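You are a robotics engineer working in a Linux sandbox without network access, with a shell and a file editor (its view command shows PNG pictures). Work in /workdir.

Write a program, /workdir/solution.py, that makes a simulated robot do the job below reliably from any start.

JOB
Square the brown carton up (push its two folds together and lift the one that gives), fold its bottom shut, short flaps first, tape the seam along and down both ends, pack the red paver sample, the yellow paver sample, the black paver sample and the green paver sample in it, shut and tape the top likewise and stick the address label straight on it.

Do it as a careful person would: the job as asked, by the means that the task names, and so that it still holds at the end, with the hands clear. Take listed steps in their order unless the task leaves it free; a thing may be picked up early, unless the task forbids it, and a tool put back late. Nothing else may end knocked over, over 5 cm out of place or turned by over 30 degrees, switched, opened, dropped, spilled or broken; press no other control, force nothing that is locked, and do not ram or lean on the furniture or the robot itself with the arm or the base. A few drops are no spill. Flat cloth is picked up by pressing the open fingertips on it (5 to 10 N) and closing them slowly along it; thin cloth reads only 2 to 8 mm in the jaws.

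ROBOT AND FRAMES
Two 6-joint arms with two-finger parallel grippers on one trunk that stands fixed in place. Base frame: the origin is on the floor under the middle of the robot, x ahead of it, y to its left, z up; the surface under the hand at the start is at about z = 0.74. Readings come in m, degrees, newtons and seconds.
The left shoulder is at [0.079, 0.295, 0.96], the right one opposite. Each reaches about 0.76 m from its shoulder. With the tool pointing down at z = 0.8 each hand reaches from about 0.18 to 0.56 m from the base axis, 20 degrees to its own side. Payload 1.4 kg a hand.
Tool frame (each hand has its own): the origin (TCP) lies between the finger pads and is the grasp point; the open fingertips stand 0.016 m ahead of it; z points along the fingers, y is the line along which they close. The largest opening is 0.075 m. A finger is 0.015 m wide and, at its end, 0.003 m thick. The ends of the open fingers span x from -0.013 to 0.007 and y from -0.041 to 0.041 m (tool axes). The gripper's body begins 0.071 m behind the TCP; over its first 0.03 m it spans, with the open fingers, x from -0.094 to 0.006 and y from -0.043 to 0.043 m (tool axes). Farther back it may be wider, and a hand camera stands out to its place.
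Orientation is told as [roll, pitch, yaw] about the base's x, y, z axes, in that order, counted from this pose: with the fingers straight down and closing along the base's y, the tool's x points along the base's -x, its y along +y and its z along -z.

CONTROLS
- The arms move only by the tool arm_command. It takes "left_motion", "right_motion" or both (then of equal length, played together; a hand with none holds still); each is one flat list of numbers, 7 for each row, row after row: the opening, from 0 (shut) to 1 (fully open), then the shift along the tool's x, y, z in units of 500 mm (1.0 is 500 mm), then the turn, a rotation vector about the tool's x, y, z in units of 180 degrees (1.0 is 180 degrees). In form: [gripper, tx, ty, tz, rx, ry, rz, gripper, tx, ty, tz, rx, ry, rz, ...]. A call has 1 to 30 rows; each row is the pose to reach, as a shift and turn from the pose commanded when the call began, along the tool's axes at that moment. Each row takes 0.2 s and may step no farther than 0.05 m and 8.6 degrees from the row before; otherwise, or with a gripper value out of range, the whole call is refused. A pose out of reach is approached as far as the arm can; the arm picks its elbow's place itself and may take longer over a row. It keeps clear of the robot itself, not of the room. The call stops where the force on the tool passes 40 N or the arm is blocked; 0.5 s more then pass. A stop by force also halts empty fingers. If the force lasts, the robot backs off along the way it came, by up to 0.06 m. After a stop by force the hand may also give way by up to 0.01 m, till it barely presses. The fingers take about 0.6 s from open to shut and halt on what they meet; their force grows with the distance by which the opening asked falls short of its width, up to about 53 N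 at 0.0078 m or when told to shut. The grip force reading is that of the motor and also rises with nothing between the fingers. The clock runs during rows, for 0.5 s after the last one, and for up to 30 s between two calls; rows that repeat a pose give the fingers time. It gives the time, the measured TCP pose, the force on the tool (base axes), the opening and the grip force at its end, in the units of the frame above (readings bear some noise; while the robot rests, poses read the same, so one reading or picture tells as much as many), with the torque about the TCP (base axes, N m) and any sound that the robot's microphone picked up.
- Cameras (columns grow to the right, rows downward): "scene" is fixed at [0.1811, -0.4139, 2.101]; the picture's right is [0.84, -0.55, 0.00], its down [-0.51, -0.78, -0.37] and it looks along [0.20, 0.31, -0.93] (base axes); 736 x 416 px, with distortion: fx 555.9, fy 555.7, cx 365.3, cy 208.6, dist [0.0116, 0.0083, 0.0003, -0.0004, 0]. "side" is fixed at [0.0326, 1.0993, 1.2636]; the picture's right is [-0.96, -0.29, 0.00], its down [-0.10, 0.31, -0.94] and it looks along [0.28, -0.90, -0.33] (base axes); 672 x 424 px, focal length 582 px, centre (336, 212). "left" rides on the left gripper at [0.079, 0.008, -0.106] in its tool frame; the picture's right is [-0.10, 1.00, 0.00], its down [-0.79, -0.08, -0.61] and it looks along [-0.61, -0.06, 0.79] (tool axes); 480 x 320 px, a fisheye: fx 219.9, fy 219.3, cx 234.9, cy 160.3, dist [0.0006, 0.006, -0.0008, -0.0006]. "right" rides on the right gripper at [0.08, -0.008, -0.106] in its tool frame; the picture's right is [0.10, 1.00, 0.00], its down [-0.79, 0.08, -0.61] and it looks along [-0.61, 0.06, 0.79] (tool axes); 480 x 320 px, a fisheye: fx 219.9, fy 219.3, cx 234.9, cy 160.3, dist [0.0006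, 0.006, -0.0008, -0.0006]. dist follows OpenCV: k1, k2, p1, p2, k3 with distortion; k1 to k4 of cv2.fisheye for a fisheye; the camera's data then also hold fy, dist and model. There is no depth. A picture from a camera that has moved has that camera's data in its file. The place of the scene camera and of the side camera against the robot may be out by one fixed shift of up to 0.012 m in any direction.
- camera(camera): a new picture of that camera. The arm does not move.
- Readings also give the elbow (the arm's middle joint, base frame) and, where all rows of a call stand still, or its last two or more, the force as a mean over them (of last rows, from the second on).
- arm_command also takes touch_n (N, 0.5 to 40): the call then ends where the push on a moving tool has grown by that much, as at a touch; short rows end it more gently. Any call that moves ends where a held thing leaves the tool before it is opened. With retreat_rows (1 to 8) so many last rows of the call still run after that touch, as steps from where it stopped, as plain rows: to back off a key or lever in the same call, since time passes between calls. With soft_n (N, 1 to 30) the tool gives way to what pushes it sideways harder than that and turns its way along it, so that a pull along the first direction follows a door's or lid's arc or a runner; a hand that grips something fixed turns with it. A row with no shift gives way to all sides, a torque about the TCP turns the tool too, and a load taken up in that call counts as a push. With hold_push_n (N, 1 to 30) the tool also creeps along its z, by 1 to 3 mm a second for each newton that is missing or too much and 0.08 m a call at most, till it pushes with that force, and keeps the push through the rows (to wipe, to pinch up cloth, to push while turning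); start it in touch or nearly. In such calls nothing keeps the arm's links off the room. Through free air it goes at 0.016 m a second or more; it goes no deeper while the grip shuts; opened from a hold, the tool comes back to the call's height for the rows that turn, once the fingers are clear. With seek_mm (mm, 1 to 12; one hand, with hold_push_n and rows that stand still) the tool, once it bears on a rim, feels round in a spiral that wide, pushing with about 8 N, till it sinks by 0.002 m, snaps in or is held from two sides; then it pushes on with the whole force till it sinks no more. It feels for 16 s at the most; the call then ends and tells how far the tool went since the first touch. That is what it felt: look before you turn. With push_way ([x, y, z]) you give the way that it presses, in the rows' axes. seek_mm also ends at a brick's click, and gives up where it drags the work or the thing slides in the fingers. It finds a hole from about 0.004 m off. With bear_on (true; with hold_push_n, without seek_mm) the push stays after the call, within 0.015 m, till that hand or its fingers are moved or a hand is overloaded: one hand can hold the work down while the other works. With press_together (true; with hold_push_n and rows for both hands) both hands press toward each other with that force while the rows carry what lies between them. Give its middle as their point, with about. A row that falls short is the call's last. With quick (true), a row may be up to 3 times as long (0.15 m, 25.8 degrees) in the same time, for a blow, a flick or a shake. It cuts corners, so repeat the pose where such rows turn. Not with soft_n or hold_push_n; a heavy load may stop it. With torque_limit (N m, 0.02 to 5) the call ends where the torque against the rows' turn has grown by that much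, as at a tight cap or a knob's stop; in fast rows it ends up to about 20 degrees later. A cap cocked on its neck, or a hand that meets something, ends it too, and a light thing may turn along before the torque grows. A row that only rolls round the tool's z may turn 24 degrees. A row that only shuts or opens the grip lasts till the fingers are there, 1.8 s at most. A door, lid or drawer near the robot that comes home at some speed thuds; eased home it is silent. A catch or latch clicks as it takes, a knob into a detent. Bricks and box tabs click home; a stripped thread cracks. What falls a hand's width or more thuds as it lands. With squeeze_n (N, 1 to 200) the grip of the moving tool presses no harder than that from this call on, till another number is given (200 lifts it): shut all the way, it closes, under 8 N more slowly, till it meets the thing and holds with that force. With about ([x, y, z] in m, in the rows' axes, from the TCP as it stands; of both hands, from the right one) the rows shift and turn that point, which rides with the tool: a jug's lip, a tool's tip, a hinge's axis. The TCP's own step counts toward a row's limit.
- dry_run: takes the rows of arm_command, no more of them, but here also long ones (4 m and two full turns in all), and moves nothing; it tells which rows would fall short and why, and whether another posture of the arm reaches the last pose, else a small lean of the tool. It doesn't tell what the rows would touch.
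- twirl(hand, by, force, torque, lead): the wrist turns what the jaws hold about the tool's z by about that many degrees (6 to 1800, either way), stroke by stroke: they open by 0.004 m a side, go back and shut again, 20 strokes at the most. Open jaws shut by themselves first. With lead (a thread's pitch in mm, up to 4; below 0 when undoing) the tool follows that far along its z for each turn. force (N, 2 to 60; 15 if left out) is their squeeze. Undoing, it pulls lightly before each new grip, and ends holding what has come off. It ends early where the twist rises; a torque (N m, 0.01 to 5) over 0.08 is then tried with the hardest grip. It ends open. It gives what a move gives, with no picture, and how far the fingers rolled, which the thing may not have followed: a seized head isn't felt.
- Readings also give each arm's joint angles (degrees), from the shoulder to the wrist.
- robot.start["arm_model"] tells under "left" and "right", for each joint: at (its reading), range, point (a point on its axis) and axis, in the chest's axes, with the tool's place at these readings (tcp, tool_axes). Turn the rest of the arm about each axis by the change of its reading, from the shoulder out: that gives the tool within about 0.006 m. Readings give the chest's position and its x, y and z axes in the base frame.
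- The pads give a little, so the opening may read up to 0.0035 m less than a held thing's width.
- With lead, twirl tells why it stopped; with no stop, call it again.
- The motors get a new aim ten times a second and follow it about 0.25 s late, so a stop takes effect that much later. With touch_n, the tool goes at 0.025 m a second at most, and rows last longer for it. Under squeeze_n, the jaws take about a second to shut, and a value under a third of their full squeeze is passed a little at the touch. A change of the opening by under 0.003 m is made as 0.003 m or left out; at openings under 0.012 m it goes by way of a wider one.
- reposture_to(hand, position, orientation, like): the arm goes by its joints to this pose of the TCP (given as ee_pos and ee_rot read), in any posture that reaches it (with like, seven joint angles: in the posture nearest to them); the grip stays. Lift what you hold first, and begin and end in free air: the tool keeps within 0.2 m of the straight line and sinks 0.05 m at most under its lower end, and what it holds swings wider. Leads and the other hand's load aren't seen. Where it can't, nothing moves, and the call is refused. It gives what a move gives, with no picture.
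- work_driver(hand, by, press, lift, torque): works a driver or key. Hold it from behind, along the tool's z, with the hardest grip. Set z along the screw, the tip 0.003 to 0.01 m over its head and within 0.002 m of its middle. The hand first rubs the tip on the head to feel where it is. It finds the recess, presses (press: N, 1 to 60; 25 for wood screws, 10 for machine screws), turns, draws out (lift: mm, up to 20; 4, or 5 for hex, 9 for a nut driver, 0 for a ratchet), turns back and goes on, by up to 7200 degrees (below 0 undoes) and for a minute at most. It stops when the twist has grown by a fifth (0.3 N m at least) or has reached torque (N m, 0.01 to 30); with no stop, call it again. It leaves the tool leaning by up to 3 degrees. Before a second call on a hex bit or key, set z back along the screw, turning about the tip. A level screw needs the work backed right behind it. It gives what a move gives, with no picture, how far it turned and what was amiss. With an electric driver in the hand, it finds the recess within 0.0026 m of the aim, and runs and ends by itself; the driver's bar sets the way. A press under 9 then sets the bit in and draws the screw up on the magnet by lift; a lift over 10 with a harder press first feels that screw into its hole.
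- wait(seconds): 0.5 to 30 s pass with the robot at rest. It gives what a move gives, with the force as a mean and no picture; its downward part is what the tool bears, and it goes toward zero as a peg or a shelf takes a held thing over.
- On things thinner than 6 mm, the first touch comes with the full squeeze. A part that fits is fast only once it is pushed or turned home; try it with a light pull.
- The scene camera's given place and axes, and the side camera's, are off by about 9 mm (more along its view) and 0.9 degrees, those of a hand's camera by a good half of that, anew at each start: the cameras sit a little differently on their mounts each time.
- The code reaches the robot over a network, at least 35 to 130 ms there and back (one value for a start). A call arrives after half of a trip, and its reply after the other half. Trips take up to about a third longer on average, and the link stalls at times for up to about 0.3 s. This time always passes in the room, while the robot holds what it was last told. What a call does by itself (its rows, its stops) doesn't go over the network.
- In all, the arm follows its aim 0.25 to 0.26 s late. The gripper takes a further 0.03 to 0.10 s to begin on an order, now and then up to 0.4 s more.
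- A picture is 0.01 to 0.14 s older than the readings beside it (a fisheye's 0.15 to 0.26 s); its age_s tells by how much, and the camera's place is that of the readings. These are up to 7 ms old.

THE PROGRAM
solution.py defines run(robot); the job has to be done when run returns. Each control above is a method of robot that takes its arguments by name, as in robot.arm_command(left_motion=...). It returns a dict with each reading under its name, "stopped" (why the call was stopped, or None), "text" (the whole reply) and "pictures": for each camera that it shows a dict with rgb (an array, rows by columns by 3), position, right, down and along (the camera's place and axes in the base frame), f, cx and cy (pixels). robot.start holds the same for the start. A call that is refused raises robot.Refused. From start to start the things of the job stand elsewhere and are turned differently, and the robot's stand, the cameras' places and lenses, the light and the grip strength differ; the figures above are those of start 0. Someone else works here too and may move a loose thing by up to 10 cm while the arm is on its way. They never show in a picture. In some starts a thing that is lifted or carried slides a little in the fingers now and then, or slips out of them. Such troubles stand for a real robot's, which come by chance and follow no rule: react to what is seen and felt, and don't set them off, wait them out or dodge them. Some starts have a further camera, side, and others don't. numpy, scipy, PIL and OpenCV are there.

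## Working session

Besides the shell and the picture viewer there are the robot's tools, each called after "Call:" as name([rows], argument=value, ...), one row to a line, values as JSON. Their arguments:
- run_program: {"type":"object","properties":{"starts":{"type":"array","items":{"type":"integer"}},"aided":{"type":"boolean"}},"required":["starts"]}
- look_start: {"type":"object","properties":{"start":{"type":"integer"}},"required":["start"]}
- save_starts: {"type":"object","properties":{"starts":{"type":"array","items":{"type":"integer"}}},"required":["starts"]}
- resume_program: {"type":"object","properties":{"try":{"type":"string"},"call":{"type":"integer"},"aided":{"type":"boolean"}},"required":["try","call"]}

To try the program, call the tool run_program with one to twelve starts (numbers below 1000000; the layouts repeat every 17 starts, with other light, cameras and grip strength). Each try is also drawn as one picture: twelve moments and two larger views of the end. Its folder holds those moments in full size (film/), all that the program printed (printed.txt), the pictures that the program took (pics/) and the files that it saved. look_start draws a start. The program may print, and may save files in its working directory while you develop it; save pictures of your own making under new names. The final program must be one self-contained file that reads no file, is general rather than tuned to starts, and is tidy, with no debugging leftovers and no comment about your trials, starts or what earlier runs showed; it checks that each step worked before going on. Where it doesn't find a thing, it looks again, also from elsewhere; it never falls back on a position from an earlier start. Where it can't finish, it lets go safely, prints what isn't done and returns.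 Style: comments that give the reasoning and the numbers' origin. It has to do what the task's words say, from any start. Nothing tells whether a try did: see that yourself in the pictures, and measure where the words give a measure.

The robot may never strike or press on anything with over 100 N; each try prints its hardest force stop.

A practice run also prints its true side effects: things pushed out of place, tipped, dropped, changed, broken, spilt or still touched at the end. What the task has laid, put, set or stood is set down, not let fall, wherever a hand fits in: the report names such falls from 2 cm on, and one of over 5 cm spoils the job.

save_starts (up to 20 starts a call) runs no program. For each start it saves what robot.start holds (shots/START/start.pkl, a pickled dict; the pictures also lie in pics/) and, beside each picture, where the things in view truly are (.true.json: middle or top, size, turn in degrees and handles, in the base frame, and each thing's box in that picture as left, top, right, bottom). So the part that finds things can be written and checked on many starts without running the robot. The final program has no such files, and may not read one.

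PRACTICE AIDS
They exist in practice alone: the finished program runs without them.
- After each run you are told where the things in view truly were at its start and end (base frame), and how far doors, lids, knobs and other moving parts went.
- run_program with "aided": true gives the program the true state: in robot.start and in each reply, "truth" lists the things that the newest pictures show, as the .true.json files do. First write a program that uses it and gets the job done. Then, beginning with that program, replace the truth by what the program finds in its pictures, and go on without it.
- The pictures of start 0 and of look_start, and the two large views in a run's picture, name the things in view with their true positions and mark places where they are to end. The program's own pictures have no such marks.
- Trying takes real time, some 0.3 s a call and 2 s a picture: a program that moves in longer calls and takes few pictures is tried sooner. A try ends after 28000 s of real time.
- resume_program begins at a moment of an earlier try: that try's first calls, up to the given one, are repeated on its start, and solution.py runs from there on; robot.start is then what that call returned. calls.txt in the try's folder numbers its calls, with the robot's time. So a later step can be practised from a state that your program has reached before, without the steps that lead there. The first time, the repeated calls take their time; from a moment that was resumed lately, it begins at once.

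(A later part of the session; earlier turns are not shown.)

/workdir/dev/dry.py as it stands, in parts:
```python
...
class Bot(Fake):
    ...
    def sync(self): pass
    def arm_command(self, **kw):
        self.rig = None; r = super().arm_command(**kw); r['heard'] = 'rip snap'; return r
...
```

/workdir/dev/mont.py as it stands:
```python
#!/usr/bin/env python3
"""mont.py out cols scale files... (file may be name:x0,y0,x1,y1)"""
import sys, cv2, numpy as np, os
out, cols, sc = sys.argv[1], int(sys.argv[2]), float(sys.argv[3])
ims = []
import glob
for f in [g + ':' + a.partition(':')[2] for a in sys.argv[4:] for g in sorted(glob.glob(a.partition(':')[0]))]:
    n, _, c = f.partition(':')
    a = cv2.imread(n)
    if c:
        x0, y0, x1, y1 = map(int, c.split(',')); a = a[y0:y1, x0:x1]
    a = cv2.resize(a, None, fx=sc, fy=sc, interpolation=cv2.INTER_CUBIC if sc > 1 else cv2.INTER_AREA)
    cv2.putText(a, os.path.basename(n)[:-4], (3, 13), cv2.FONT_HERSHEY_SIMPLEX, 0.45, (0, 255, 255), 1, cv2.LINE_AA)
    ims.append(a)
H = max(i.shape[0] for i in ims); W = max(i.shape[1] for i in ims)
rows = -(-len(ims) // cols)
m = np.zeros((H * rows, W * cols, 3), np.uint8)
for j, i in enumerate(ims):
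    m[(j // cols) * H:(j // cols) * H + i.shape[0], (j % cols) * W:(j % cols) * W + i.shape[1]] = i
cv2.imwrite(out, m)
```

```bash
cd /workdir/dev; sed -n 1120,1290p job.py; ls ../runs/097_start163/film ../runs/097_start163/pics | grep -v json | tr '\n' ' '
```

```text
        self.park(rig.right)

    def turn_over(self):
        rig, (L, R) = self.rig, self.rig.arms
        self.see_box({}, L)
        self.spot = self.upright_spot
        for _ in range(3):
            self.swing_over()
            self.travel(L, in_box(self.box, 1, 0, 0.225, 0, 46))
            self.see_box({}, L)
            for _ in range(3):      # once it is packed, the box is too heavy to be set straight
                if (np.array(self.box.gap(self.spot)) > (0.02, 4.5)).any():
                    self.set_straight({})
            self.park(R)
            # Either way up the box has the same outline, so a fingertip feels whether it is open: shut flaps would stop it 0.028 m short.
            over = in_box(self.box, 1, 0, 0.225, 0, 46)
            self.travel(L, over, in_box(self.box, 1, 0, 0.155, 0, 50), v=0.08)
            upright = L.at.p[2] - TABLE < 0.155 + 0.016
            rig.go(L, over)
            if upright:
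                self.H = TOP
                return
        raise Failed('the carton does not turn over')

    # ---- Packing ----

    def pack(self, name):
        """The pavers go in as two stacks of two, 0.07 m high, side by side; the hand tilts toward the middle to clear the long flaps."""
        rig, L = self.rig, self.rig.left
        layer, side = divmod(PAVERS.index(name), 2)
        side, dips = 1 - 2 * side, (52, 60, 68)
        self.find(name)
        for _ in range(3):
            if self.paver_grip(L, name, dips)[2] < 0.15:
                self.move_paver(name, placed(self.box, BOX_FOOT + (0, 0, 0, 0.04)))
        grip = self.take(L, name, lambda: self.paver_grip(L, name, dips))
        held_dip = np.degrees(np.arcsin(-grip.R[2, 2]))
        dip = min(held_dip, 56)     # the steepest at which the arm reaches into the box
        low = 0.036 + 0.035 * layer + 0.035 * np.sin(np.radians(held_dip - dip))        # the hand's height when the paver's lowest corner lands

        def at(y, z, tilt=0, dip=dip):
            return in_box(self.box, side, y, z, tilt, dip)
        self.see_box(ALL_UP)
        in_full_view = self.box
        try:
            self.travel(L, at(0, 0.225, 0, 46))
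            with suppress(Failed):      # under the arm, the box is at best seen well enough to tell that it has been moved
                if self.see_box(ALL_UP) < 0.02:
                    self.box = in_full_view
            rig.go(L, at(0, 0.215, 0, 46), v=0.08)
            rig.trim(L)
            rig.go(L, at(0, 0.17, 0, 50), at(0.005, 0.135, 3, 52), at(0.036, low + 0.04, 16), v=0.08)
            rig.trim(L)
            rig.go(L, at(0.036, low, 16), v=0.05)
        except Upset:
            if (np.abs(self.box.inv() @ L.at.p)[:2] > (LONG - 0.01, WIDE - 0.01)).any():     # else it has slipped into the box
                raise
        self.release(L, 0.7)
        del self.at[name]
        out = [at(0.03, low + 0.04, 16), at(0.005, 0.135, 3, 52), at(0, 0.17, 0, 50)]
        rig.go(L, *[T for T in out if T.p[2] > L.goal.p[2]], at(0, 0.225, 0, 46), v=0.1)

    # ---- The label ----

    def stick_label(self):
        """The left hand takes the label by the end that stands out of the feeder and lays it along the box, where the right one dabs it on."""
        rig, (L, R), P = self.rig, self.rig.arms, self.on_box
        H = TOP + 0.002

        def at(x, up=0.0, style=None):
            return self.at['label'] @ tip_at((x, 0, 0.075 + up), aim(0, *(style or (dip, roll))))

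        def easy(style):
            return ease(L, [at(-0.075, 0.01, style), at(-0.038, 0, style)], self.blocks('label'), 12, 0.012) - style[0] / 100 + style[1] / 1000

        def hanging(h):
            """The hand h over the top, so placed that the label's free end, which hangs 0.064 m below it and 0.097 m from it, stays on its mark."""
            return P(tip_at((0.058 - np.sqrt(0.097 ** 2 - min(h, 0.064) ** 2), 0.032, H + h), aim(0, 28, roll)))

        def dab(x, up=0.0, f=0.0):
            return P(tip_at((x, 0.028, H + 0.002 + up), aim(130, 55, 15)), -f * Z)
        self.park(R)
        self.see_box({})
        L.opening = 0.4
        self.find('label')
        for _ in range(4):
            dip, roll = best([(d, r) for d in (28, 36, 44, 52) for r in (90, -90)], easy)[0]
            self.travel(L, at(-0.08, 0.015))
            if self.find('label', L):
                break
        rig.go(L, at(-0.07, 0.003), v=0.05)
        rig.trim(L)
        rig.go(L, at(-0.038), v=0.05)
        rig.trim(L)
        rig.grip(L, 0, rows=5)
        rig.go(L, at(-0.038, 0.015), at(-0.05, 0.04), v=0.03)
        rig.go(L, at(-0.10, 0.10), v=0.06)
        L.carried = np.array([(0, 0, z, 0.04) for z in (0.04, 0.08)])
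        self.travel(L, hanging(0.11))
        R.opening = 0
        self.travel(R, dab(0.11, 0.08))
        rig.go(L, hanging(0.075), v=0.06)
        rig.trim(L)
        rig.go(L, *[hanging(h) for h in (0.064, 0.055, 0.045, 0.03, 0.018, 0.006)], v=0.03)
        L.carried = np.zeros((0, 4))
        for x in (0.045, 0.015, -0.015, -0.045):        # dabs, since a stroke would drag the label
            rig.go(R, dab(x, 0.02), dab(x), dab(x, f=7), v=0.06)
            if x == 0.015:      # with half of it stuck and held, the left hand slides off its glue
                rig.grip(L, 0.12)
                rig.go(L, hanging(0.009).shifted(-0.035 * self.box.R[:, 0]), v=0.02)
                rig.go(L, L.goal.along(0, 0, -0.07).shifted(0, 0, 0.03))
            rig.go(R, dab(x), dab(x, 0.02), v=0.06)
        rig.go(R, dab(0.0, 0.08))

    def label(self):
        L, R = self.rig.arms
        for _ in range(3):
            self.stick_label()
            self.park(L)
            self.park(R)
            self.see_box({})
            found = fit(self.look(), 'white', lambda: [LABEL[0] * (1, 1, 0) + TOP * Z], self.box.along(0, 0.03, 0))
            if found.share > 0.6:       # the rest is print
                if found.pose.gap(self.box)[1] > 10:
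                    raise Failed('the label sits askew')
                return
        raise Failed('the label does not come to lie on the carton')

    # ---- The whole ----

    def tidy(self):
        L, R = self.rig.arms
        self.park(L)
        self.carrying(self.move_gun, self.gun_home)
        self.park(R)

    def steps(self):
        return [('look the table over', self.survey), ('make room', self.make_room), ('square the carton up', self.square_up),
                ('stand it bottom up', self.stand_up), ('fold the bottom shut', self.shut), ('tape the bottom', self.tape),
                ('turn the carton upright', self.turn_over),
                *[('pack the %s paver' % name, lambda name=name: self.carrying(self.pack, name)) for name in PAVERS],
                ('fold the top shut', self.shut), ('tape the top', self.tape), ('stick the label on', self.label),
                ('put the tape gun back', self.tidy)]

    def let_go(self):
        """Set down what is held, stop pressing, and take the hands away."""
        self.holding_down = None
        for arm in self.rig.arms:
            if arm in self.held:
                with suppress(Failed):
                    self.put(arm, self.came_from)
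            with suppress(Failed):
                self.rig.go(arm, relaxed(arm.goal))
                if arm not in self.held and self.wall:
                    self.rig.grip(arm, max(arm.opening, 0.3))
                    self.back_off(arm)
                    self.park(arm)


def run(robot):
    job = Job(robot)
    steps = job.steps()
    for i, (name, step) in enumerate(steps):
        try:
            step()
        except (Failed, robot.Refused) as reason:
            print('Stopped: %s. Not done: %s.' % (reason, ', '.join(name for name, _ in steps[i:])))
            job.let_go()
            return
        print('Done: %s.' % name)
../runs/097_start163/film: 00_0s.png 01_20s.png 02_74s.png 03_93s.png 04_124s.png 05_144s.png 06_181s.png 07_209s.png 08_271s.png 09_326s.png 10_399s.png 11_416s.png  ../runs/097_start163/pics: 000_left.png 000_right.png 000_scene.png 000_side.png 005_scene.png 007_left.png 008_right.png 011_left.png 012_right.png 014_left.png 015_right.png 018_left.png 019_right.png 021_left.png 022_right.png 025_left.png 026_right.png 029_left.png 030_right.png 032_left.png 033_right.png 036_left.png 037_right.png 040_scene.png 043_scene.png 044_left.png 062_scene.png 063_left.png 067_scene.png 068_right.png 083_scene.png 084_right.png 085_scene.png 089_scene.png 093_scene.png 098_scene.png 099_left.png 100_right.png 107_scene.png 108_right.png 110_scene.png 115_scene.png 120_scene.png 121_left.png 122_right.png 129_scene.png 130_right.png 140_scene.png 141_left.png 151_scene.png 152_left.png 162_scene.png 163_left.png 173_scene.png 174_left.png 184_scene.png 185_left.png 195_scene.png 196_left.png 
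```

```bash
cd /workdir; python dev/mont.py v/a.png 4 0.6 "runs/097_start163/pics/1[0-9][0-9]_scene.png:60,60,640,400" ; python dev/mont.py v/b.png 4 0.66 "runs/097_start163/pics/1[2-9][0-9]_left.png"; sed -n 95,165p runs/097_start163/calls.txt | cut -c1-60 | tr '\n' ';' | sed 's/arm_command/A/g'
```

```text
95 215.4 s A;96 222.8 s A;97 226.1 s A;98 226.2 s camera;99 226.3 s camera;100 226.4 s camera;101 230.0 s A;102 235.8 s A;103 240.5 s A;104 243.1 s A;105 245.3 s A;106 245.4 s camera;107 245.5 s camera;108 247.6 s A;109 249.4 s A;110 251.1 s A;111 257.2 s A;112 260.0 s A;113 263.4 s A;114 267.6 s A;115 270.9 s A;116 271.0 s camera;117 271.1 s camera;118 273.6 s A;119 275.4 s A;120 278.8 s A;121 283.8 s A;122 286.7 s A;123 290.1 s A;124 294.3 s A;125 297.6 s A;126 297.6 s camera;127 297.8 s camera;128 300.3 s A;129 302.1 s A;130 305.6 s A;131 311.6 s A;132 314.6 s A;133 318.1 s A;134 322.3 s A;135 325.5 s A;136 325.6 s camera;137 325.9 s camera;138 328.4 s A;139 330.2 s A;140 333.4 s A;141 338.5 s A;142 341.3 s A;143 344.7 s A;144 348.9 s A;145 352.4 s A;146 352.5 s camera;147 352.6 s camera;148 355.1 s A;149 357.0 s A;150 360.2 s A;151 365.2 s A;152 368.2 s A;153 371.7 s A;154 375.9 s A;155 379.3 s A;156 379.4 s camera;157 379.6 s camera;158 382.1 s A;159 383.9 s A;160 387.1 s A;161 393.2 s A;162 396.0 s A;163 399.4 s A;164 403.7 s A;165 407.1 s A;
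```

View /workdir/v/a.png

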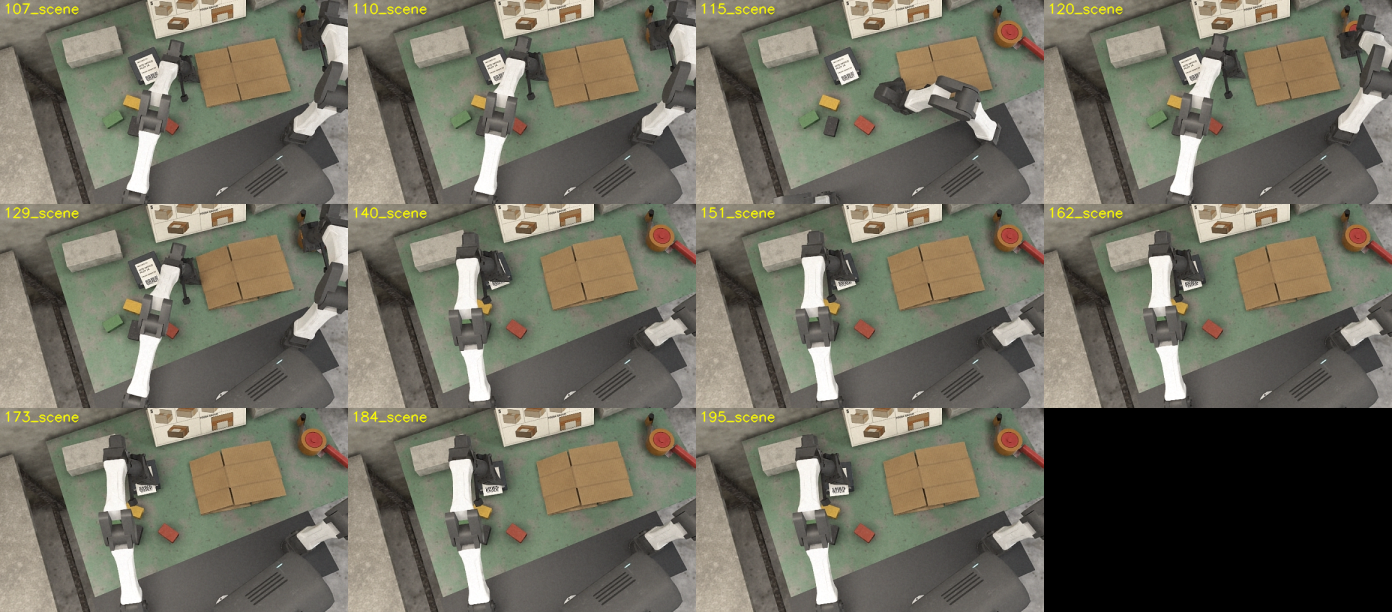

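View /workdir/v/b.png

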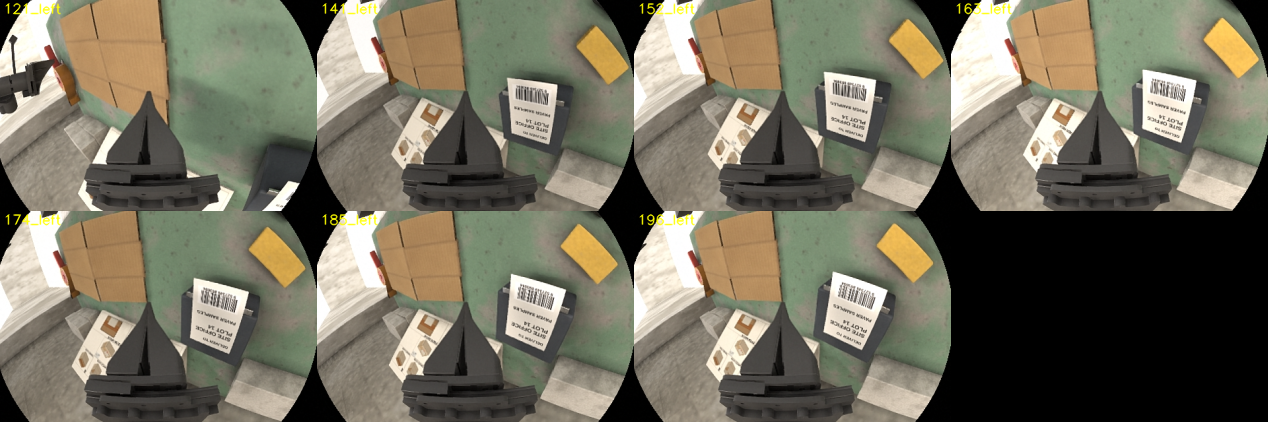

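```bash
cd /workdir/dev; cat core.py | sed -n 1,400p
```

```text
import re
from contextlib import suppress
from math import ceil
from reg import *

# ======== The soft arms ========

# Joint angles with the hand turned out to its own side, clear of the work and of the scene camera's view of it.
PARK = vec(-75, 5, 90, 70, 90, 0)
# Postures in which each hand's camera sees the table from 0.2 m or more; they spread every joint widely, so that each zero shows.
SURVEY = {'left': [(-45, 12, 124, 49, 53, 52), (1, 39, 83, 58, 50, 63), (9, -11, 144, 18, 77, 111),
                   (38, 5, 118, 35, 115, 50), (27, 22, 91, 52, 109, 26), (19, 42, 51, 81, 119, 41),
                   (26, 12, 130, -9, 110, -83), (13, 34, 70, 73, 65, -105), (4, 44, 67, 78, 55, -88)],
          'right': [(-47, 17, 116, 41, 49, 42), (0, 7, 128, 36, 51, 86), (36, 19, 78, 82, 117, 49),
                    (24, 25, 73, 62, 104, 33), (12, 33, 63, 71, 59, -37), (41, 0, 136, 21, 124, -109),
                    (20, 0, 141, -2, 95, -107), (0, 35, 70, 71, 60, -112), (-20, 34, 81, 80, 75, -102)]}
# Measured properties of this make of arm, joint by joint from the shoulder.
STIFF = vec(80, 80, 80, 10, 10, 10)                 # the motors' stiffness, N m / rad; at the fingertip 0.1 to 0.2 N / mm across the fingers, 1 along them
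DRAG = vec(0.35, 0.7, 0.8, 1.4, 1.2, 1.3)           # degrees by which friction holds a joint behind its command
FLEX = vec(0, 0.05, 0.05, 0.27, 0.1, 0.1)           # degrees per N m by which a link yields unseen by its motor
PLAY = vec(0.16, 0.07, 0.07, 0.07, 0.07, 0.07)      # degrees of backlash
# The middle of the shut fingers' end, in the tool's frame.
TIP = vec(-0.003, 0, 0.014)
# The open right hand's two fingertips and its fingers' two outer corners, in the tool's frame.
MARKS = np.array([(3.5, -40.1, 15.1), (3.5, 40.1, 15.1), (3.3, -62.3, -70.8), (4.0, 63.4, -63.2)]) / 1000


class Failed(Exception):
    """A step cannot be done."""


class Upset(Failed):
    """A thing has slipped out of the fingers, or lies where they cannot take it."""


def weight_torque(kin, q):
    """The joints' torques from the links' own weight (estimated, in kg)."""
    T, P, A = kin.frames(q)
    tau = np.zeros(6)
    for j, mass, centre in ((1, 1.2, (P[1] + P[2]) / 2), (2, 0.9, (P[2] + P[3]) / 2), (3, 0.45, (P[3] + P[4]) / 2),
                            (4, 0.4, P[4]), (5, 0.7, T @ vec(-0.044, 0, -0.09))):
        d = centre - P[:j + 1]
        tau[:j + 1] += 9.81 * mass * (A[:j + 1, 1] * d[:, 0] - A[:j + 1, 0] * d[:, 1])
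    return tau


def pushing(T, force, point):
    """The pose T, at which the hand is to push with that force (base axes) at that point (tool frame).
    There is no force sensor, but the joints are springs: a push is commanded as the deflection that it causes."""
    T = relaxed(T)
    T.bears = (-np.asarray(force, float), point)
    return T


def relaxed(T):
    """The same pose without its push."""
    return Pose(T.p, T.R)


def rows_between(a, b, v, w, least=1):
    """Rows of 0.2 s from a to b, at up to v m/s, w degrees/s and 3 N of change in the push."""
    d, angle = a.gap(b)
    fa, fb = getattr(a, 'bears', None), getattr(b, 'bears', None)
    point = (fb or fa or (0, 0 * Z))[1]
    fa, fb = (f[0] if f else 0 * Z for f in (fa, fb))
    n = max(int(max(d / (v * 0.2), angle / (w * 0.2), np.linalg.norm(fb - fa) / 3)) + 1, least)
    return [pushing(a.toward(b, t), -fa - t * (fb - fa), point) for t in np.arange(1, n + 1) / n]


def through(start, poses, v=0.2, w=35):
    out = []
    for T in poses:
        out += rows_between(out[-1] if out else start, T, v, w)
    return out


class Arm:
    """One arm. goal and at are true poses (wanted, and reached); cmd and motor are poses as the motors know them (commanded, and read)."""

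    def __init__(self, side, reading):
        self.side, self.kin = side, Kinematics(side)
        self.offset, self.base, self.mount = np.zeros(6), Pose(), None      # joint zeros, base and camera mount: see calibrate
        self.opening = 1.0
        self.load, self.carried = (0.0, 0 * Z), np.zeros((0, 4))            # the held thing's mass and centre, and its shape as balls
        self.bias, self.lead = np.zeros(6), np.zeros(6)                     # added to the joints' commands: see Rig.trim and motor_rows
        self.read(reading)
        self.cmd, self.first, self.unsure = self.motor, self.q, True
        self.goal = self.at

    def read(self, r):
        s = self.side
        if s + '_ee_pos' in r:
            self.motor, self.width = Pose(r[s + '_ee_pos'], rpy_to_R(r[s + '_ee_rot'])), r[s + '_grip_width']
            # The angles come rounded to 0.1 degrees, and so does the pose: their mean is the finer. The third reading belongs to no joint.
            q, rough = self.kin.inverse(self.motor), np.delete(r[s + '_joint angles'], 2)
            self.q = rough if q is None or np.abs(q - rough).max() > 0.3 else (q + rough) / 2

    def load_torque(self, q, push=None):
        T, P, A = self.kin.frames(q)
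        tau = np.zeros(6)
        for force, point in ((-9.81 * self.load[0] * Z, self.load[1]), push or (0 * Z, 0 * Z)):
            tau += (np.cross(T @ point - P, force) * A).sum(1)
        return tau

    def bend(self, q):
        """True joint angles less the read ones."""
        return self.offset + FLEX * (weight_torque(self.kin, q) + self.load_torque(q))

    def pose_of(self, q):
        return self.base @ self.kin.forward(q + self.bend(q))

    @property
    def at(self):
        return self.pose_of(self.q)

    @property
    def miss(self):
        return self.at.gap(self.goal)[0]

    def joints_for(self, T):
        q = self.kin.inverse(self.base.inv() @ T)
        return None if q is None else q - self.bend(q)

    def reach(self, T):
        q = self.joints_for(T)
        if q is None:
            raise Failed('the %s hand cannot reach its place' % self.side)
        return q

    def give(self, T):
        """Compliance matrix (m / N) of the soft joints at the fingertip."""
        tool, P, A = self.kin.frames(self.kin.inverse(self.base.inv() @ T))
        J = np.cross(A, tool @ TIP - P)
        return J.T / STIFF @ J

    def swing(self, T, start=None):
        """Rows to T that are straight in the joints' angles, at up to 0.04 m and 7 degrees each."""
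        q0, q1 = self.reach(start or self.goal), self.reach(T)
        P = [self.pose_of(q) for q in np.linspace(q0, q1, 9)]
        d, angle = np.max([a.gap(b) for a, b in zip(P, P[1:])], 0) * 8
        return [self.pose_of(q) for q in np.linspace(q0, q1, int(max(d / 0.04, angle / 7)) + 2)[1:]]

    def motor_rows(self, path, rest):
        """Poses to command so that the hand truly follows the path: each joint leads by its friction and by what load and push deflect it."""
        last = self.joints_for(self.goal)
        rows = []
        for T in path + [path[-1]] * rest:
            q = self.reach(T)
            if last is not None:
                self.lead = np.clip(self.lead + 3 * (q - last), -DRAG, DRAG)
            if rest and len(rows) == len(path) + rest - 1:
                self.lead = np.zeros(6)
            last = q
            q = q + self.lead + self.bias - np.degrees(self.load_torque(q, getattr(T, 'bears', None)) / STIFF)
            low = np.maximum(self.kin.LOW + 0.3, (-999, -999, 17, -999, -999, -999))      # the elbow must not go over its dead point
            rows.append(self.kin.forward(np.clip(q, low, self.kin.HIGH - 0.3)))
        return rows


class Rig:
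    """Both arms and the cameras. The robot takes moves relative to its last command, so that command is kept track of here."""

    def __init__(self, robot):
        self.robot = robot
        self.left, self.right = Arm('left', robot.start), Arm('right', robot.start)
        self.arms = (self.left, self.right)
        self.scene_pose = None
        self.heard = ''

    def other(self, arm):
        return self.left if arm is self.right else self.right

    def call(self, name, **arguments):
        reply = getattr(self.robot, name)(**arguments)
        self.heard += str(reply.get('heard') or '')
        for a in self.arms:
            a.read(reply)
        return reply

    def send(self, rows):
        """Play motor poses within arm_command's limits (30 rows a call, 0.05 m and 8.6 degrees a row); returns the reason of a stop."""
        while True:
            fine = {a: [a.cmd] for a in rows}
            for row in zip(*rows.values()):
                d, angle = np.max([p[-1].gap(T) for p, T in zip(fine.values(), row)], 0)
                k = int(max(d / 0.048, angle / 8.3)) + 1
                for p, T in zip(fine.values(), row):
                    p += [p[-1].toward(T, j / k) for j in range(1, k + 1)]
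            total = len(p) - 1
            size = ceil(total / ceil(total / 30))
            motion = {}
            for a, p in fine.items():
                D = [a.cmd.inv() @ T for T in p[1:size + 1]]
                motion[a.side + '_motion'] = [float(x) for T in D for x in (a.opening, *(T.p / 0.5), *(rotvec(T.R) / np.pi))]
            reply = self.call('arm_command', **motion)
            stop, short = reply['stopped'], re.search(r'(left|right) hand out of reach.*?row (\d+).*?short by ([\d.]+) m', reply['text'])
            if short and not stop:      # such a row is the call's last, and its command ends somewhere on its way
                row = int(short.group(2))
                for a, p in fine.items():
                    left_over = float(short.group(3)) / (p[row].gap(p[row - 1])[0] + 1e-6) * (a.side == short.group(1))
                    a.cmd, a.goal, a.lead, a.unsure = p[row].toward(p[row - 1], min(left_over, 1)), a.at, np.zeros(6), True
                return short.group(0)
            if not stop:
                for a, p in fine.items():
                    a.cmd = p[size]
                if size == total:
                    return None
                rows = {a: p[size + 1:] for a, p in fine.items()}
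                continue
            # Any stop sets the commands of both hands to where the hands are, so an idle hand's push has to be given anew.
            row = re.search(r'row (\d+)', stop)
            row = min(int(row.group(1)), size) if row else size
            idle = {a: a.cmd for a in self.arms if a not in rows}
            for a in self.arms:
                a.cmd, a.unsure = a.motor, True
            if 'left the tool' in stop and not any(a.load[0] for a in rows):     # a flap is meant to leave the fingers
                rows = {a: p[row:] for a, p in fine.items()}
                rows.update({a: [T] * (total + 1 - row) for a, T in idle.items()})
                continue
            for a, p in fine.items():
                if "row's line" in stop:        # the robot has backed off along the rows
                    line = [S.toward(T, t) for S, T in zip(p, p[1:row + 1]) for t in np.linspace(0, 1, 11)]
                    a.cmd = min(line, key=lambda T: np.linalg.norm(T.p - a.motor.p))
                a.goal, a.lead = a.at, np.zeros(6)
            for a, T in idle.items():
                if T.gap(a.cmd)[0] > 0.008:
                    self.send({a: [T] * 2})
                else:
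                    a.goal = a.at
            return stop

    def move(self, paths, rest=2):
        """Follow true poses, one a row, and stand for rest rows at the end; returns the reason of a stop."""
        n = max(len(p) for p in paths.values())
        stop = self.send({a: a.motor_rows(list(p) + [p[-1]] * (n - len(p)), rest) for a, p in paths.items()})
        if not stop:
            for a, p in paths.items():
                a.goal = p[-1]
        for a in paths:
            if a.load[0] and (a.width < 0.012 or 'left the tool' in (stop or '')):      # the thinnest load, the gun's handle, is 0.022 m thick
                raise Upset('the %s hand lost its load' % a.side)
        # A hard push leaves the hand so far behind its command that the robot may call it blocked and let go: press again, a little less.
        ends = {a: (p[-1], *getattr(p[-1], 'bears', (0 * Z, TIP))) for a, p in paths.items()}
        if 'blocked' in (stop or '') and any(np.linalg.norm(force) > 9 for _, force, _ in ends.values()):
            return self.move({a: through(a.goal, [pushing(T, -0.85 * force, point)]) for a, (T, force, point) in ends.items()})
        return stop

    def go(self, arm, *poses, v=0.2, w=35, rest=2):
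        """Straight lines through the poses."""
        return self.move({arm: through(arm.goal, poses, v, w)}, rest)

    def both(self, *pairs, v=0.2, w=35, rest=2):
        """Both hands pass their poses, given as (left, right), at the same moments."""
        paths = {a: [a.goal] for a in self.arms}
        for pair in pairs:
            n = max(len(rows_between(p[-1], T, v, w)) for p, T in zip(paths.values(), pair))
            for p, T in zip(paths.values(), pair):
                p += rows_between(p[-1], T, v, w, n)
        return self.move({a: p[1:] for a, p in paths.items()}, rest)

    def grip(self, arm, opening, rows=3):
        arm.opening = opening
        return self.move({arm: [arm.goal] * rows}, rest=0)

    def trim(self, *arms, tol=0.0015):
        """Take out what friction and load have left between the goal and the hand (in free air only)."""
        for _ in range(2):
            off = [a for a in arms if a.miss > tol or a.at.gap(a.goal)[1] > 1.0]
            if not off:
                return
            for a in off:
                e = a.reach(a.goal) - a.q
                a.lead = np.clip(4 * e, -DRAG, DRAG)
                a.bias += e - np.clip(e, -DRAG, DRAG)       # only what friction cannot explain is a lasting error
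            self.move({a: [a.goal] * 2 for a in off})

    def resync(self, arm):
        """Where the last command is not known exactly, an absolute one (in free air) makes it known."""
        if not arm.unsure:
            return
        q = arm.reach(arm.goal) - np.degrees(arm.load_torque(arm.q) / STIFF)
        T = arm.kin.forward(q)
        with suppress(self.robot.Refused):
            self.call('reposture_to', hand=arm.side, position=T.p.tolist(), orientation=R_to_rpy(T.R).tolist(), like=np.insert(q, 2, 0).tolist())
            arm.cmd, arm.bias, arm.lead, arm.unsure = T, np.zeros(6), np.zeros(6), False

    def look(self, camera):
        """A new picture, with its camera's calibrated pose."""
        p = Picture(self.call('camera', camera=camera)['pictures'][camera])
        for a in self.arms:
            if a.side == camera:
                p.q = a.q + PLAY * np.tanh((a.q - a.kin.inverse(a.cmd)) / 0.3)      # a joint rests at that end of its play which friction holds it to
                a.mount = a.mount or a.motor.inv() @ p.pose
                p.pose = a.pose_of(p.q) @ a.mount
        if camera == 'scene' and self.scene_pose:
            p.pose = self.scene_pose
        return p

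    def park(self):
        self.move({a: a.swing(a.pose_of(PARK)) for a in self.arms})


def finger_marks(pictures):
    """Pixels of the four MARKS. The dark hand stays put in its own pictures, so it is what stays dark in nearly all of them."""
    g = np.percentile(np.array([p.rgb.max(-1) for p in pictures], np.float32), 85, axis=0)
    g = cv2.resize(g.astype(np.float32), None, fx=4, fy=4, interpolation=cv2.INTER_CUBIC)
    body, table = np.s_[1080:1200, 760:1160], np.s_[200:400, 500:1400]      # the lower middle and the top of the enlarged picture
    n, parts = cv2.connectedComponents((g < 0.55 * np.median(g[body]) + 0.45 * np.median(g[table])).astype(np.uint8))
    hand = parts == np.bincount(parts[body].ravel(), minlength=n)[1:].argmax() + 1
    v, u = np.nonzero(hand[:1100])
    marks = []
    for side, dv, du in ((-1, 1, 0), (1, 1, 0), (-1, 0, 1), (1, 0, 1)):     # each half's topmost and outermost pixels
        half = (u - 940) * side > 0
        s = (-dv * v + du * side * u)[half]
        top = s > s.max() - 4
        marks.append((u[half][top].mean(), v[half][top].mean()))
    return (np.array(marks) + 0.5) / 4 - 0.5


def calibrate(rig, scene, shots):
    """The hands lie degrees and millimetres from where they are read, and the cameras too. So the scene camera's pose and each arm's
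    joint zeros, base and camera mount are fitted such that all pictures agree on the table's specks, and each hand's camera sees its
    fingers where they are. Returns the least number of pictures that have served for an arm."""
    grid, given = Grid(), scene.pose
    mounts = {a: a.mount for a in rig.arms}
    marks = {a: shots[a][0].local_rays(finger_marks(shots[a])) for a in rig.arms}
    # How far each unknown may be off (m, rad), after the robot's data: the scene camera; then for each arm its joints, mount and base.
    spread = np.r_[[0.009] * 3, [0.012] * 3,
                   np.tile(np.r_[0.008, 0.015, 0.015, [0.04] * 3, [0.006] * 3, [0.008] * 3, 0.012, 0.012, 0.006, 0.004, 0.006], 2)]

    def apply(z):
        x = z * spread
        for a, y in zip(rig.arms, (x[6:23], x[23:])):
            a.offset, a.mount = np.degrees(y[:6]), nudged(mounts[a], y[6:12])
            a.base = Pose().turned(X, np.degrees(y[15]), a.kin.base).turned(Y, np.degrees(y[16]) - 0.5, a.kin.base).shifted(y[12:15])
            # The hand's axes are read degrees off, its place only millimetres: so the likeliest base undoes the joints' shift.
            a.base = a.base.shifted(a.kin.forward(a.first).p - a.kin.forward(a.first + a.offset).p)
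        return nudged(given, x[:6])

    def misses(z):
        S = apply(z)
        return [level_hit(a.pose_of(p.q) @ a.mount, rays) - level_hit(S, seen) for a, p, rays, seen in pairs]

    def residual(z):
        out = [m.ravel() / 0.006 for m in misses(z)]
        for a in rig.arms:
            d = a.mount.inv() @ (MARKS if a is rig.right else MARKS[[1, 0, 3, 2]] * (1, -1, 1))
            out.append((d / np.linalg.norm(d, axis=1)[:, None] - marks[a]).ravel() / 0.002)
        return np.concatenate(out + [z])

    z = np.zeros(len(spread))
    for near in (False, True):
        scene.pose = apply(z)
        ref = texture(scene, grid)[0]
        pairs = []
        for a in rig.arms:
            for p in shots[a]:
                found = locate(p, ref, grid, a.pose_of(p.q) @ a.mount, near)
                if found and len(found[0]) >= 20:
                    pick = np.random.default_rng(0).permutation(len(found[0]))[:60]
                    pairs.append((a, p, p.local_rays(found[0][pick]), scene.local_rays(scene.project(found[1][pick]))))
        if not pairs:
            return 0
        for _ in range(3):
            z = least_squares(residual, z, max_nfev=4, loss='soft_l1', f_scale=2.0).x
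            rms = np.array([np.sqrt((m ** 2).mean()) for m in misses(z)])
            if rms.max() < 0.003 or len(pairs) < 2:     # a true match agrees to about 0.001 m
                break
            pairs.pop(rms.argmax())
    rig.scene_pose = scene.pose = apply(z)
    for a in rig.arms:
        a.goal = a.pose_of(a.kin.inverse(a.cmd))
        for p in shots[a]:
            p.pose = a.pose_of(p.q) @ a.mount
    return min(sum(p[0] is a for p in pairs) for a in rig.arms)
```

```bash
cd /workdir; python dev/mont.py v/a.png 2 2.0 "runs/097_start163/film/10_*.png:200,60,560,300" "runs/097_start163/pics/129_scene.png:200,60,560,300"  "runs/097_start163/pics/140_scene.png:200,60,560,300" "runs/097_start163/pics/130_right.png:60,0,420,240"; cat dev/d_152.py; ls runs/097_start163
```

```text
import sys, pickle, json; sys.path.insert(0, '/workdir/dev')
import job
from job import *
j = pickle.load(open('/workdir/runs/092_start152/ck_02.pkl', 'rb'))[1]; L = j.rig.left
f = lambda T: '(%.3f %.3f %.0f)' % (*T.p[:2], yaw_of(T))
print(j.edge, f(j.at['black'])); D = '/workdir/runs/094_start152/pics/'
def pic(n, c):
    d = D + '%03d_%s' % (n, c)
    return Picture(dict(json.load(open(d + '.json')), rgb=cv2.imread(d + '.png')[..., ::-1].copy()))
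st = pic(0, 'left')
start = Pose([0, 0, 0])
import re
tr = open('/workdir/runs/092_start152/trace.txt').read()
s0 = pic(5, 'scene'); s0.pose = j.rig.scene_pose
for a in j.rig.arms: a.q = PARK.copy(); a.opening = 0.9; a.carried = np.zeros((0, 4))
j.edge, j.wall, j.end = table_limits(prepare(s0, j.green['scene'], j.balls())); print(j.edge, j.wall, j.end)
# nominal mount
M = Pose((0.079, 0.008, -0.106), Rot.from_matrix(np.column_stack([[-0.10, 1, 0], [-0.79, -0.08, -0.61], [-0.61, -0.06, 0.79]])).as_matrix())
import glob
from replay import Run
r = Run.__new__(Run); r.d = '/workdir/runs/092_start152'; r.trace = {int(l.split()[0]): l for l in open(r.d + '/trace.txt') if l[0].isdigit()}
n = sorted(glob.glob(r.d + '/p*__left.pk'))[0]; data, _ = pickle.load(open(n, 'rb')); L.read(r.readings(int(n.split('/')[-1][1:4]))); M = L.motor.inv() @ Picture(dict(data, rgb=np.zeros((2, 2, 3)))).pose
blot = Job.blot_out_shadows
for use, yaw in ((0, 70), (1, 70), (1, 100), (1, 0)):
    Job.blot_out_shadows = blot if use else lambda s, p: None
    j.at['black'] = on_table(0.405, 0.345, yaw)
    for n in (85, 367, 369, 372, 379, 382, 385, 388):
        ps = [pic(n, 'scene')]; ps[0].pose = j.rig.scene_pose; L.q = PARK.copy()
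        if n != 367:
            h = pic(n + 1, 'left'); L.q = L.kin.inverse(h.pose @ M.inv()); h.pose = L.pose_of(L.q) @ L.mount; ps.append(h)
        ps = [prepare(p, j.green[c], j.balls()) for p, c in zip(ps, ('scene', 'left'))]
        print(n, j.spot_in(ps, 'black'), f(j.at['black']), end=' ')
    print()
calls.txt
film
film.png
pics
printed.txt
solution.py
```

View /workdir/v/a.png

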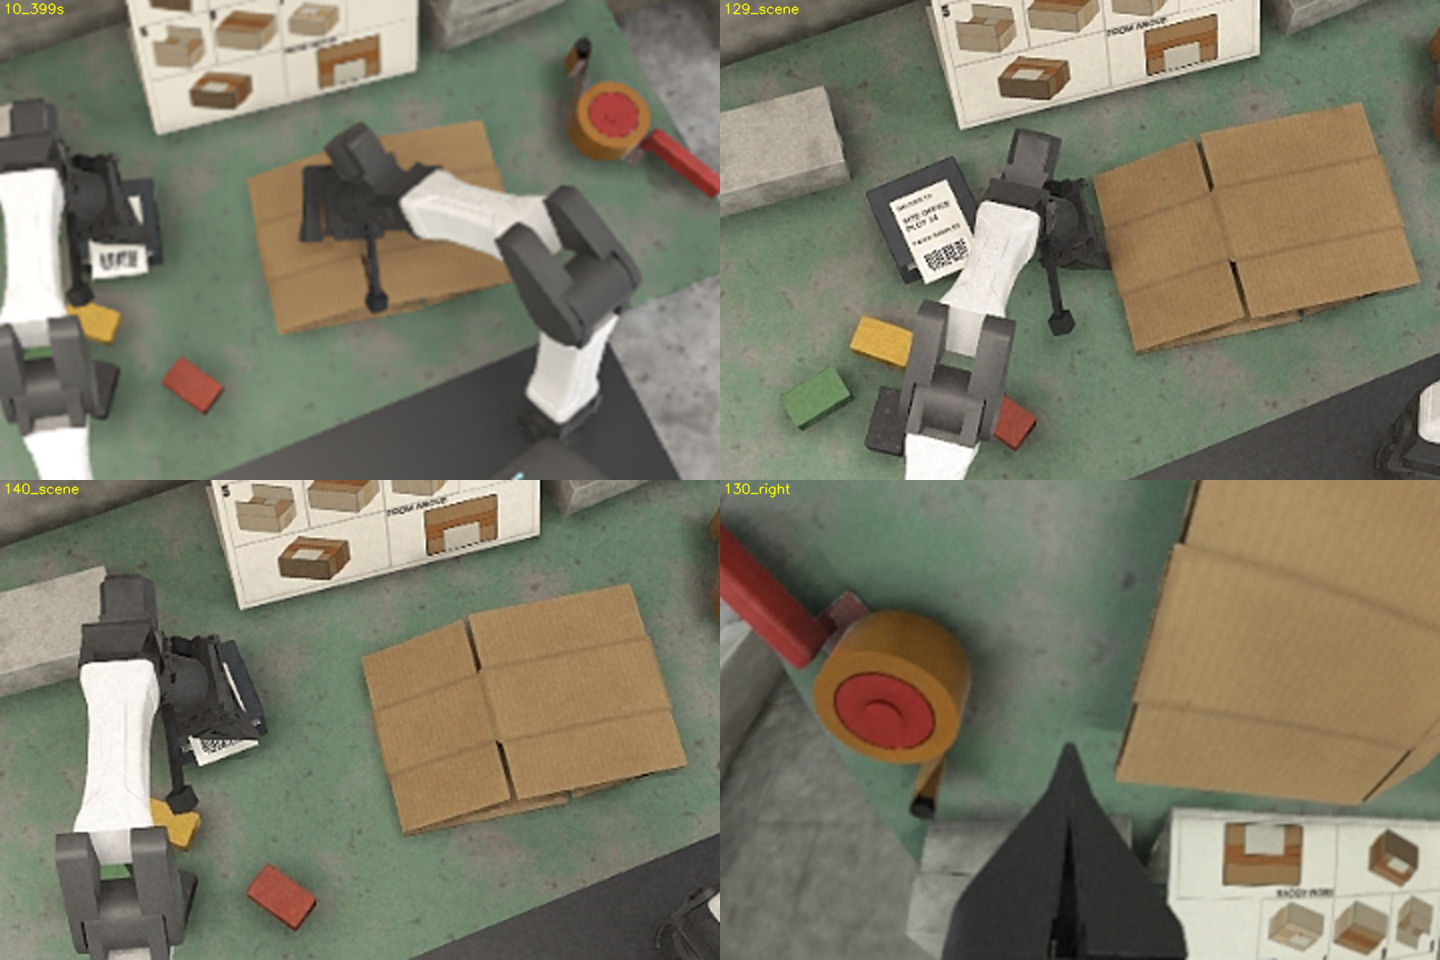

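```bash
cd /workdir; for s in 165 169 173; do ls runs/097_start$s/pics | grep -v json | tail -22 | tr '\n' ' '; echo; done
```

```text
200_scene.png 209_scene.png 210_left.png 219_scene.png 224_scene.png 229_scene.png 230_right.png 242_scene.png 243_right.png 264_scene.png 272_scene.png 273_right.png 274_scene.png 275_left.png 289_scene.png 290_left.png 294_scene.png 296_scene.png 297_left.png 306_scene.png 313_scene.png 314_left.png 
312_scene.png 313_left.png 322_scene.png 324_scene.png 334_scene.png 336_scene.png 337_left.png 338_scene.png 340_scene.png 341_left.png 351_scene.png 352_left.png 354_scene.png 355_left.png 363_scene.png 365_scene.png 375_scene.png 377_scene.png 378_left.png 387_scene.png 394_scene.png 395_left.png 
355_scene.png 356_left.png 358_scene.png 359_left.png 361_scene.png 362_left.png 364_scene.png 365_left.png 367_scene.png 368_left.png 370_scene.png 371_left.png 373_scene.png 374_left.png 376_scene.png 377_left.png 379_scene.png 380_left.png 382_scene.png 383_left.png 385_scene.png 386_left.png 
```

Call:
save_starts(starts=[163,165,169,173])

```text
shots/163: start.pkl, pics/000_scene.true.json, pics/000_right.true.json, pics/000_left.true.json, pics/000_side.true.json
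shots/165: start.pkl, pics/000_scene.true.json, pics/000_right.true.json, pics/000_left.true.json, pics/000_side.true.json
shots/169: start.pkl, pics/000_scene.true.json, pics/000_right.true.json, pics/000_left.true.json, pics/000_side.true.json
shots/173: start.pkl, pics/000_scene.true.json, pics/000_right.true.json, pics/000_left.true.json, pics/000_side.true.json
```

```bash
cd /workdir/dev; cat see.py
```

```text
from flaps import *
from collections import namedtuple
from scipy.optimize import minimize

# ======== Finding things: a known shape is laid over the pixels of its colour ========

# Lowest and highest log_colour of each kind of surface, lit or shaded. They count from the table's green, which takes out the camera's cast.
COLOURS = {'card': ((-1.6, -0.24, 0.28), (0.5, 0.02, 1.4)), 'red': ((-1.3, -0.9, 0.34), (0.4, -0.24, 1.6)),
           'yellow': ((-0.8, 0.02, 0.5), (0.7, 0.4, 1.6)), 'green': ((-0.9, 0.07, -0.15), (0.4, 0.4, 0.3)),
           'black': ((-1.7, -0.3, -0.07), (-0.17, -0.09, 0.2)), 'white': ((0.35, -0.3, -0.25), (2, 0, 0.25)),
           'table': ((-0.75, -0.22, -0.13), (0.35, 0.07, 0.25))}
BLEND = vec(0.12, 0.05, 0.1)        # the limits are soft by about the pictures' grain


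def likeness(picture, kind):
    low, high = (np.float32(v) for v in COLOURS[kind])
    inside = (np.minimum(picture.colour - low, high - picture.colour) / np.float32(BLEND)).min(-1)
    return np.clip(inside + 0.5, 0, 1)


def evidence(picture, kind):
    """+1 where a pixel speaks for a thing of that kind, -1 where against it, 0 where an arm is in the way.
    Tape, label and pavers may cover the card, so only the table speaks against that."""
    own = likeness(picture, kind)
    against = np.minimum(likeness(picture, 'table'), 1 - own) if kind == 'card' else 1 - own
    return (own - against) * picture.free


def table_green(pictures):
    """The colour of the table's paint as one camera shows it: the greener half of the bare table."""
    grid, found = Grid(0.004), []
    for p in pictures:
        C = blur(log_colour(p.sample(p.rgb, grid.points(TABLE))), 1.0)
        C = C[table_mask(C) & (np.linalg.norm(grid.xy - p.pose.p[:2], axis=-1) < 1.6 * (p.pose.p[2] - TABLE))]
        found.append(C[C[:, 1] >= np.median(C[:, 1])] if len(C) else C)
    return np.median(np.concatenate(found), 0)


def prepare(picture, green, balls):
    """Give a picture its colours, counted from the table's, and mark the pixels that the arms (balls) leave free."""
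    C = log_colour(picture.rgb) - np.float32(green)
    S = blur(C, 2.0)
    table = (np.abs(S[..., 1]) < 0.04) & (np.abs(S[..., 2]) < 0.07)
    if picture.fisheye and table.mean() > 0.03:     # the hand cameras set their exposure anew for each picture
        C[..., 0] -= np.percentile(S[..., 0][table], 55)
    near = np.linalg.norm(balls[:, None, :3] - balls[:, :3], axis=-1) < 0.05
    balls = ((balls[:, None] + balls) / 2)[np.triu(near)]       # a ball between any two neighbours fills the gaps
    local = picture.pose.inv() @ balls[:, :3]
    free = np.ones(C.shape[:2], np.uint8)
    for (u, v), r, d, z in zip(picture.lens(local), balls[:, 3], np.linalg.norm(local, axis=1), local[:, 2]):
        if z > 0.25 * d and d > r + 0.03:
            cv2.circle(free, (int(u), int(v)), int(picture.f[0] * (r + 0.004 + 0.006 * d) / d * 1.1), 0, -1)
    if picture.fisheye:     # the lens darkens toward its rim
        v, u = np.indices(free.shape)
        free[np.hypot(u - picture.c[0], v - picture.c[1]) > 1.03 * picture.f[0]] = 0
    picture.colour, picture.free = C, free.astype(np.float32)
    return picture


class Window:
    """A picture's evidence as a plain pinhole camera at its place sees it, aimed at a ball of the room; a pixel there is step wide."""

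    def __init__(self, picture, kind, centre, radius, step):
        z = centre - picture.pose.p
        d = np.linalg.norm(z)
        x = unit(np.cross(picture.pose.R[:, 1], z))
        self.pose, self.f = Pose(picture.pose.p, np.column_stack([x, np.cross(z / d, x), z / d])), d / step
        self.half = int(self.f * min(radius / np.sqrt(max(d * d - radius * radius, 1e-6)), 1.5))
        v, u = np.indices((2 * self.half + 1,) * 2) - self.half
        self.image = picture.sample(evidence(picture, kind), self.pose @ np.stack([u, v, 0 * u + self.f], -1))

    def cover(self, parts):
        mask = np.zeros(self.image.shape, np.uint8)
        for part in parts:
            P = (part - self.pose.p) @ self.pose.R
            uv = (P[:, :2] / np.maximum(P[:, 2:], 0.01) * self.f + self.half) * 16
            cv2.fillConvexPoly(mask, cv2.convexHull(uv.astype(np.int32)), 1, shift=4)
        return mask > 0


Fit = namedtuple('Fit', 'pose values share area')


def fit(pictures, kind, shape, guess, extra=()):
    """The pose on the table, within about 0.03 m of the guess, at which shape(*values) best covers the pixels of its kind.
    extra holds the guess and the spread of each value, in degrees. share tells how much of the visible thing has its colour."""
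    parts = shape(*(e[0] for e in extra))
    points = np.concatenate(parts)
    centre = (points.min(0) + points.max(0)) / 2
    size = np.linalg.norm(points - centre, axis=1).max()
    step = 0.0005 + size / 200
    windows = [Window(p, kind, guess @ centre, size + 0.03, step) for p in pictures]
    scale = vec(0.01, 0.01, np.degrees(0.01 / size), *(e[1] for e in extra))

    def place(z):
        x = z * scale
        return guess @ Pose().turned(Z, x[2], centre).shifted(x[0], x[1], 0), x[3:] + [e[0] for e in extra]

    def covered(z):
        T, values = place(z)
        there = [T @ p for p in (shape(*values) if extra else parts)]
        return np.concatenate([w.image[w.cover(there)] for w in windows])

    def cost(z):
        """What the pictures leave open stays near the guess: a step of one scale costs as much as a strip 1 mm wide along the thing."""
        return np.hypot(z, 0.3).sum() * size * 0.001 / step ** 2 - covered(z).sum()
    z = np.zeros(len(scale))
    for wide in (1.5, 0.5):
        z = minimize(cost, z, method='Nelder-Mead', options=dict(initial_simplex=np.r_[[z], z + wide * np.eye(len(z))], xatol=0.03, fatol=1e9)).x
    w = covered(z)
    seen = max(np.abs(w).sum(), 0.2 * len(w) / len(windows), 1)     # a thing of which less than a fifth shows is not seen
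    return Fit(*place(z), w[w > 0].sum() / seen, w.sum() * step ** 2)


def search(pictures, kind, parts, turns, allowed, skip=()):
    """The best place for a thing: where the outline of its top has its colour inside and not around it.
    allowed(xy) tells the places to be considered; skip lists blocks that it cannot be in."""
    grid = Grid(0.004, (0.12, 0.85))
    P = grid.points(TABLE + max(p[:, 2].max() for p in parts))
    total, weight = 0, 0.3
    for p in pictures:
        steep = np.float32(np.linalg.norm(P[..., :2] - p.pose.p[:2], axis=-1) < 1.2 * (p.pose.p[2] - P[0, 0, 2]))
        total, weight = total + p.sample(evidence(p, kind), P) * steep, weight + p.sample(p.free, P) * steep
    seen = np.float32(total / weight)
    for T, half in skip:
        seen[(np.abs((P - T.p) @ T.R)[..., :2] < half[:2]).all(-1)] = -0.3
    n = int(max(np.linalg.norm(p[:, :2], axis=1).max() for p in parts) / grid.step) + 5
    peaks, barred = [], ~allowed(grid.xy)
    for yaw in turns:
        inside = np.zeros((2 * n + 1,) * 2, np.uint8)
        for p in parts:
            cv2.fillConvexPoly(inside, cv2.convexHull(np.int32(np.round((p @ rot(Z, yaw).T)[:, 1::-1] / grid.step)) + n), 1)
        ring = np.float32(dilate(inside, 4) & ~dilate(inside, 1))
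        score = cv2.filter2D(seen, -1, inside / np.float32(inside.sum()) - 0.6 * ring / ring.sum(), borderType=cv2.BORDER_CONSTANT) - 9 * barred
        peaks.append((score.max(), *grid.xy[np.unravel_index(score.argmax(), score.shape)], yaw))
    return on_table(*max(peaks)[1:])


def table_limits(scene):
    """x of the table's near edge (the first row of the map that is largely green), x of the white board behind the work,
    and y of the table's left edge (the first column that shows next to no green)."""
    grid = Grid(0.004, (0.12, 0.9), (-0.45, 0.52))
    P, x, y = grid.points(TABLE), grid.xy[:, 0, 0], grid.xy[0, :, 1]
    greenness = blur(scene.colour, 1.0)[..., 1]
    green = scene.sample(np.float32(greenness > -0.08), P)[:, y < 0.3].mean(1)
    white = scene.sample(likeness(scene, 'white') * scene.free, P)[:, y < -0.03].mean(1)
    edge = x[np.argmax(green > 0.25)]
    other = scene.sample(np.float32(greenness <= -0.08) * scene.free, P)[(x > edge) & (x < edge + 0.4)].mean(0)
    return edge, np.r_[x[(white > 0.15) & (x > edge + 0.35)], edge + 0.5].min(), np.r_[y[(other > 0.9) & (y > 0.3)], 0.5].min()
```

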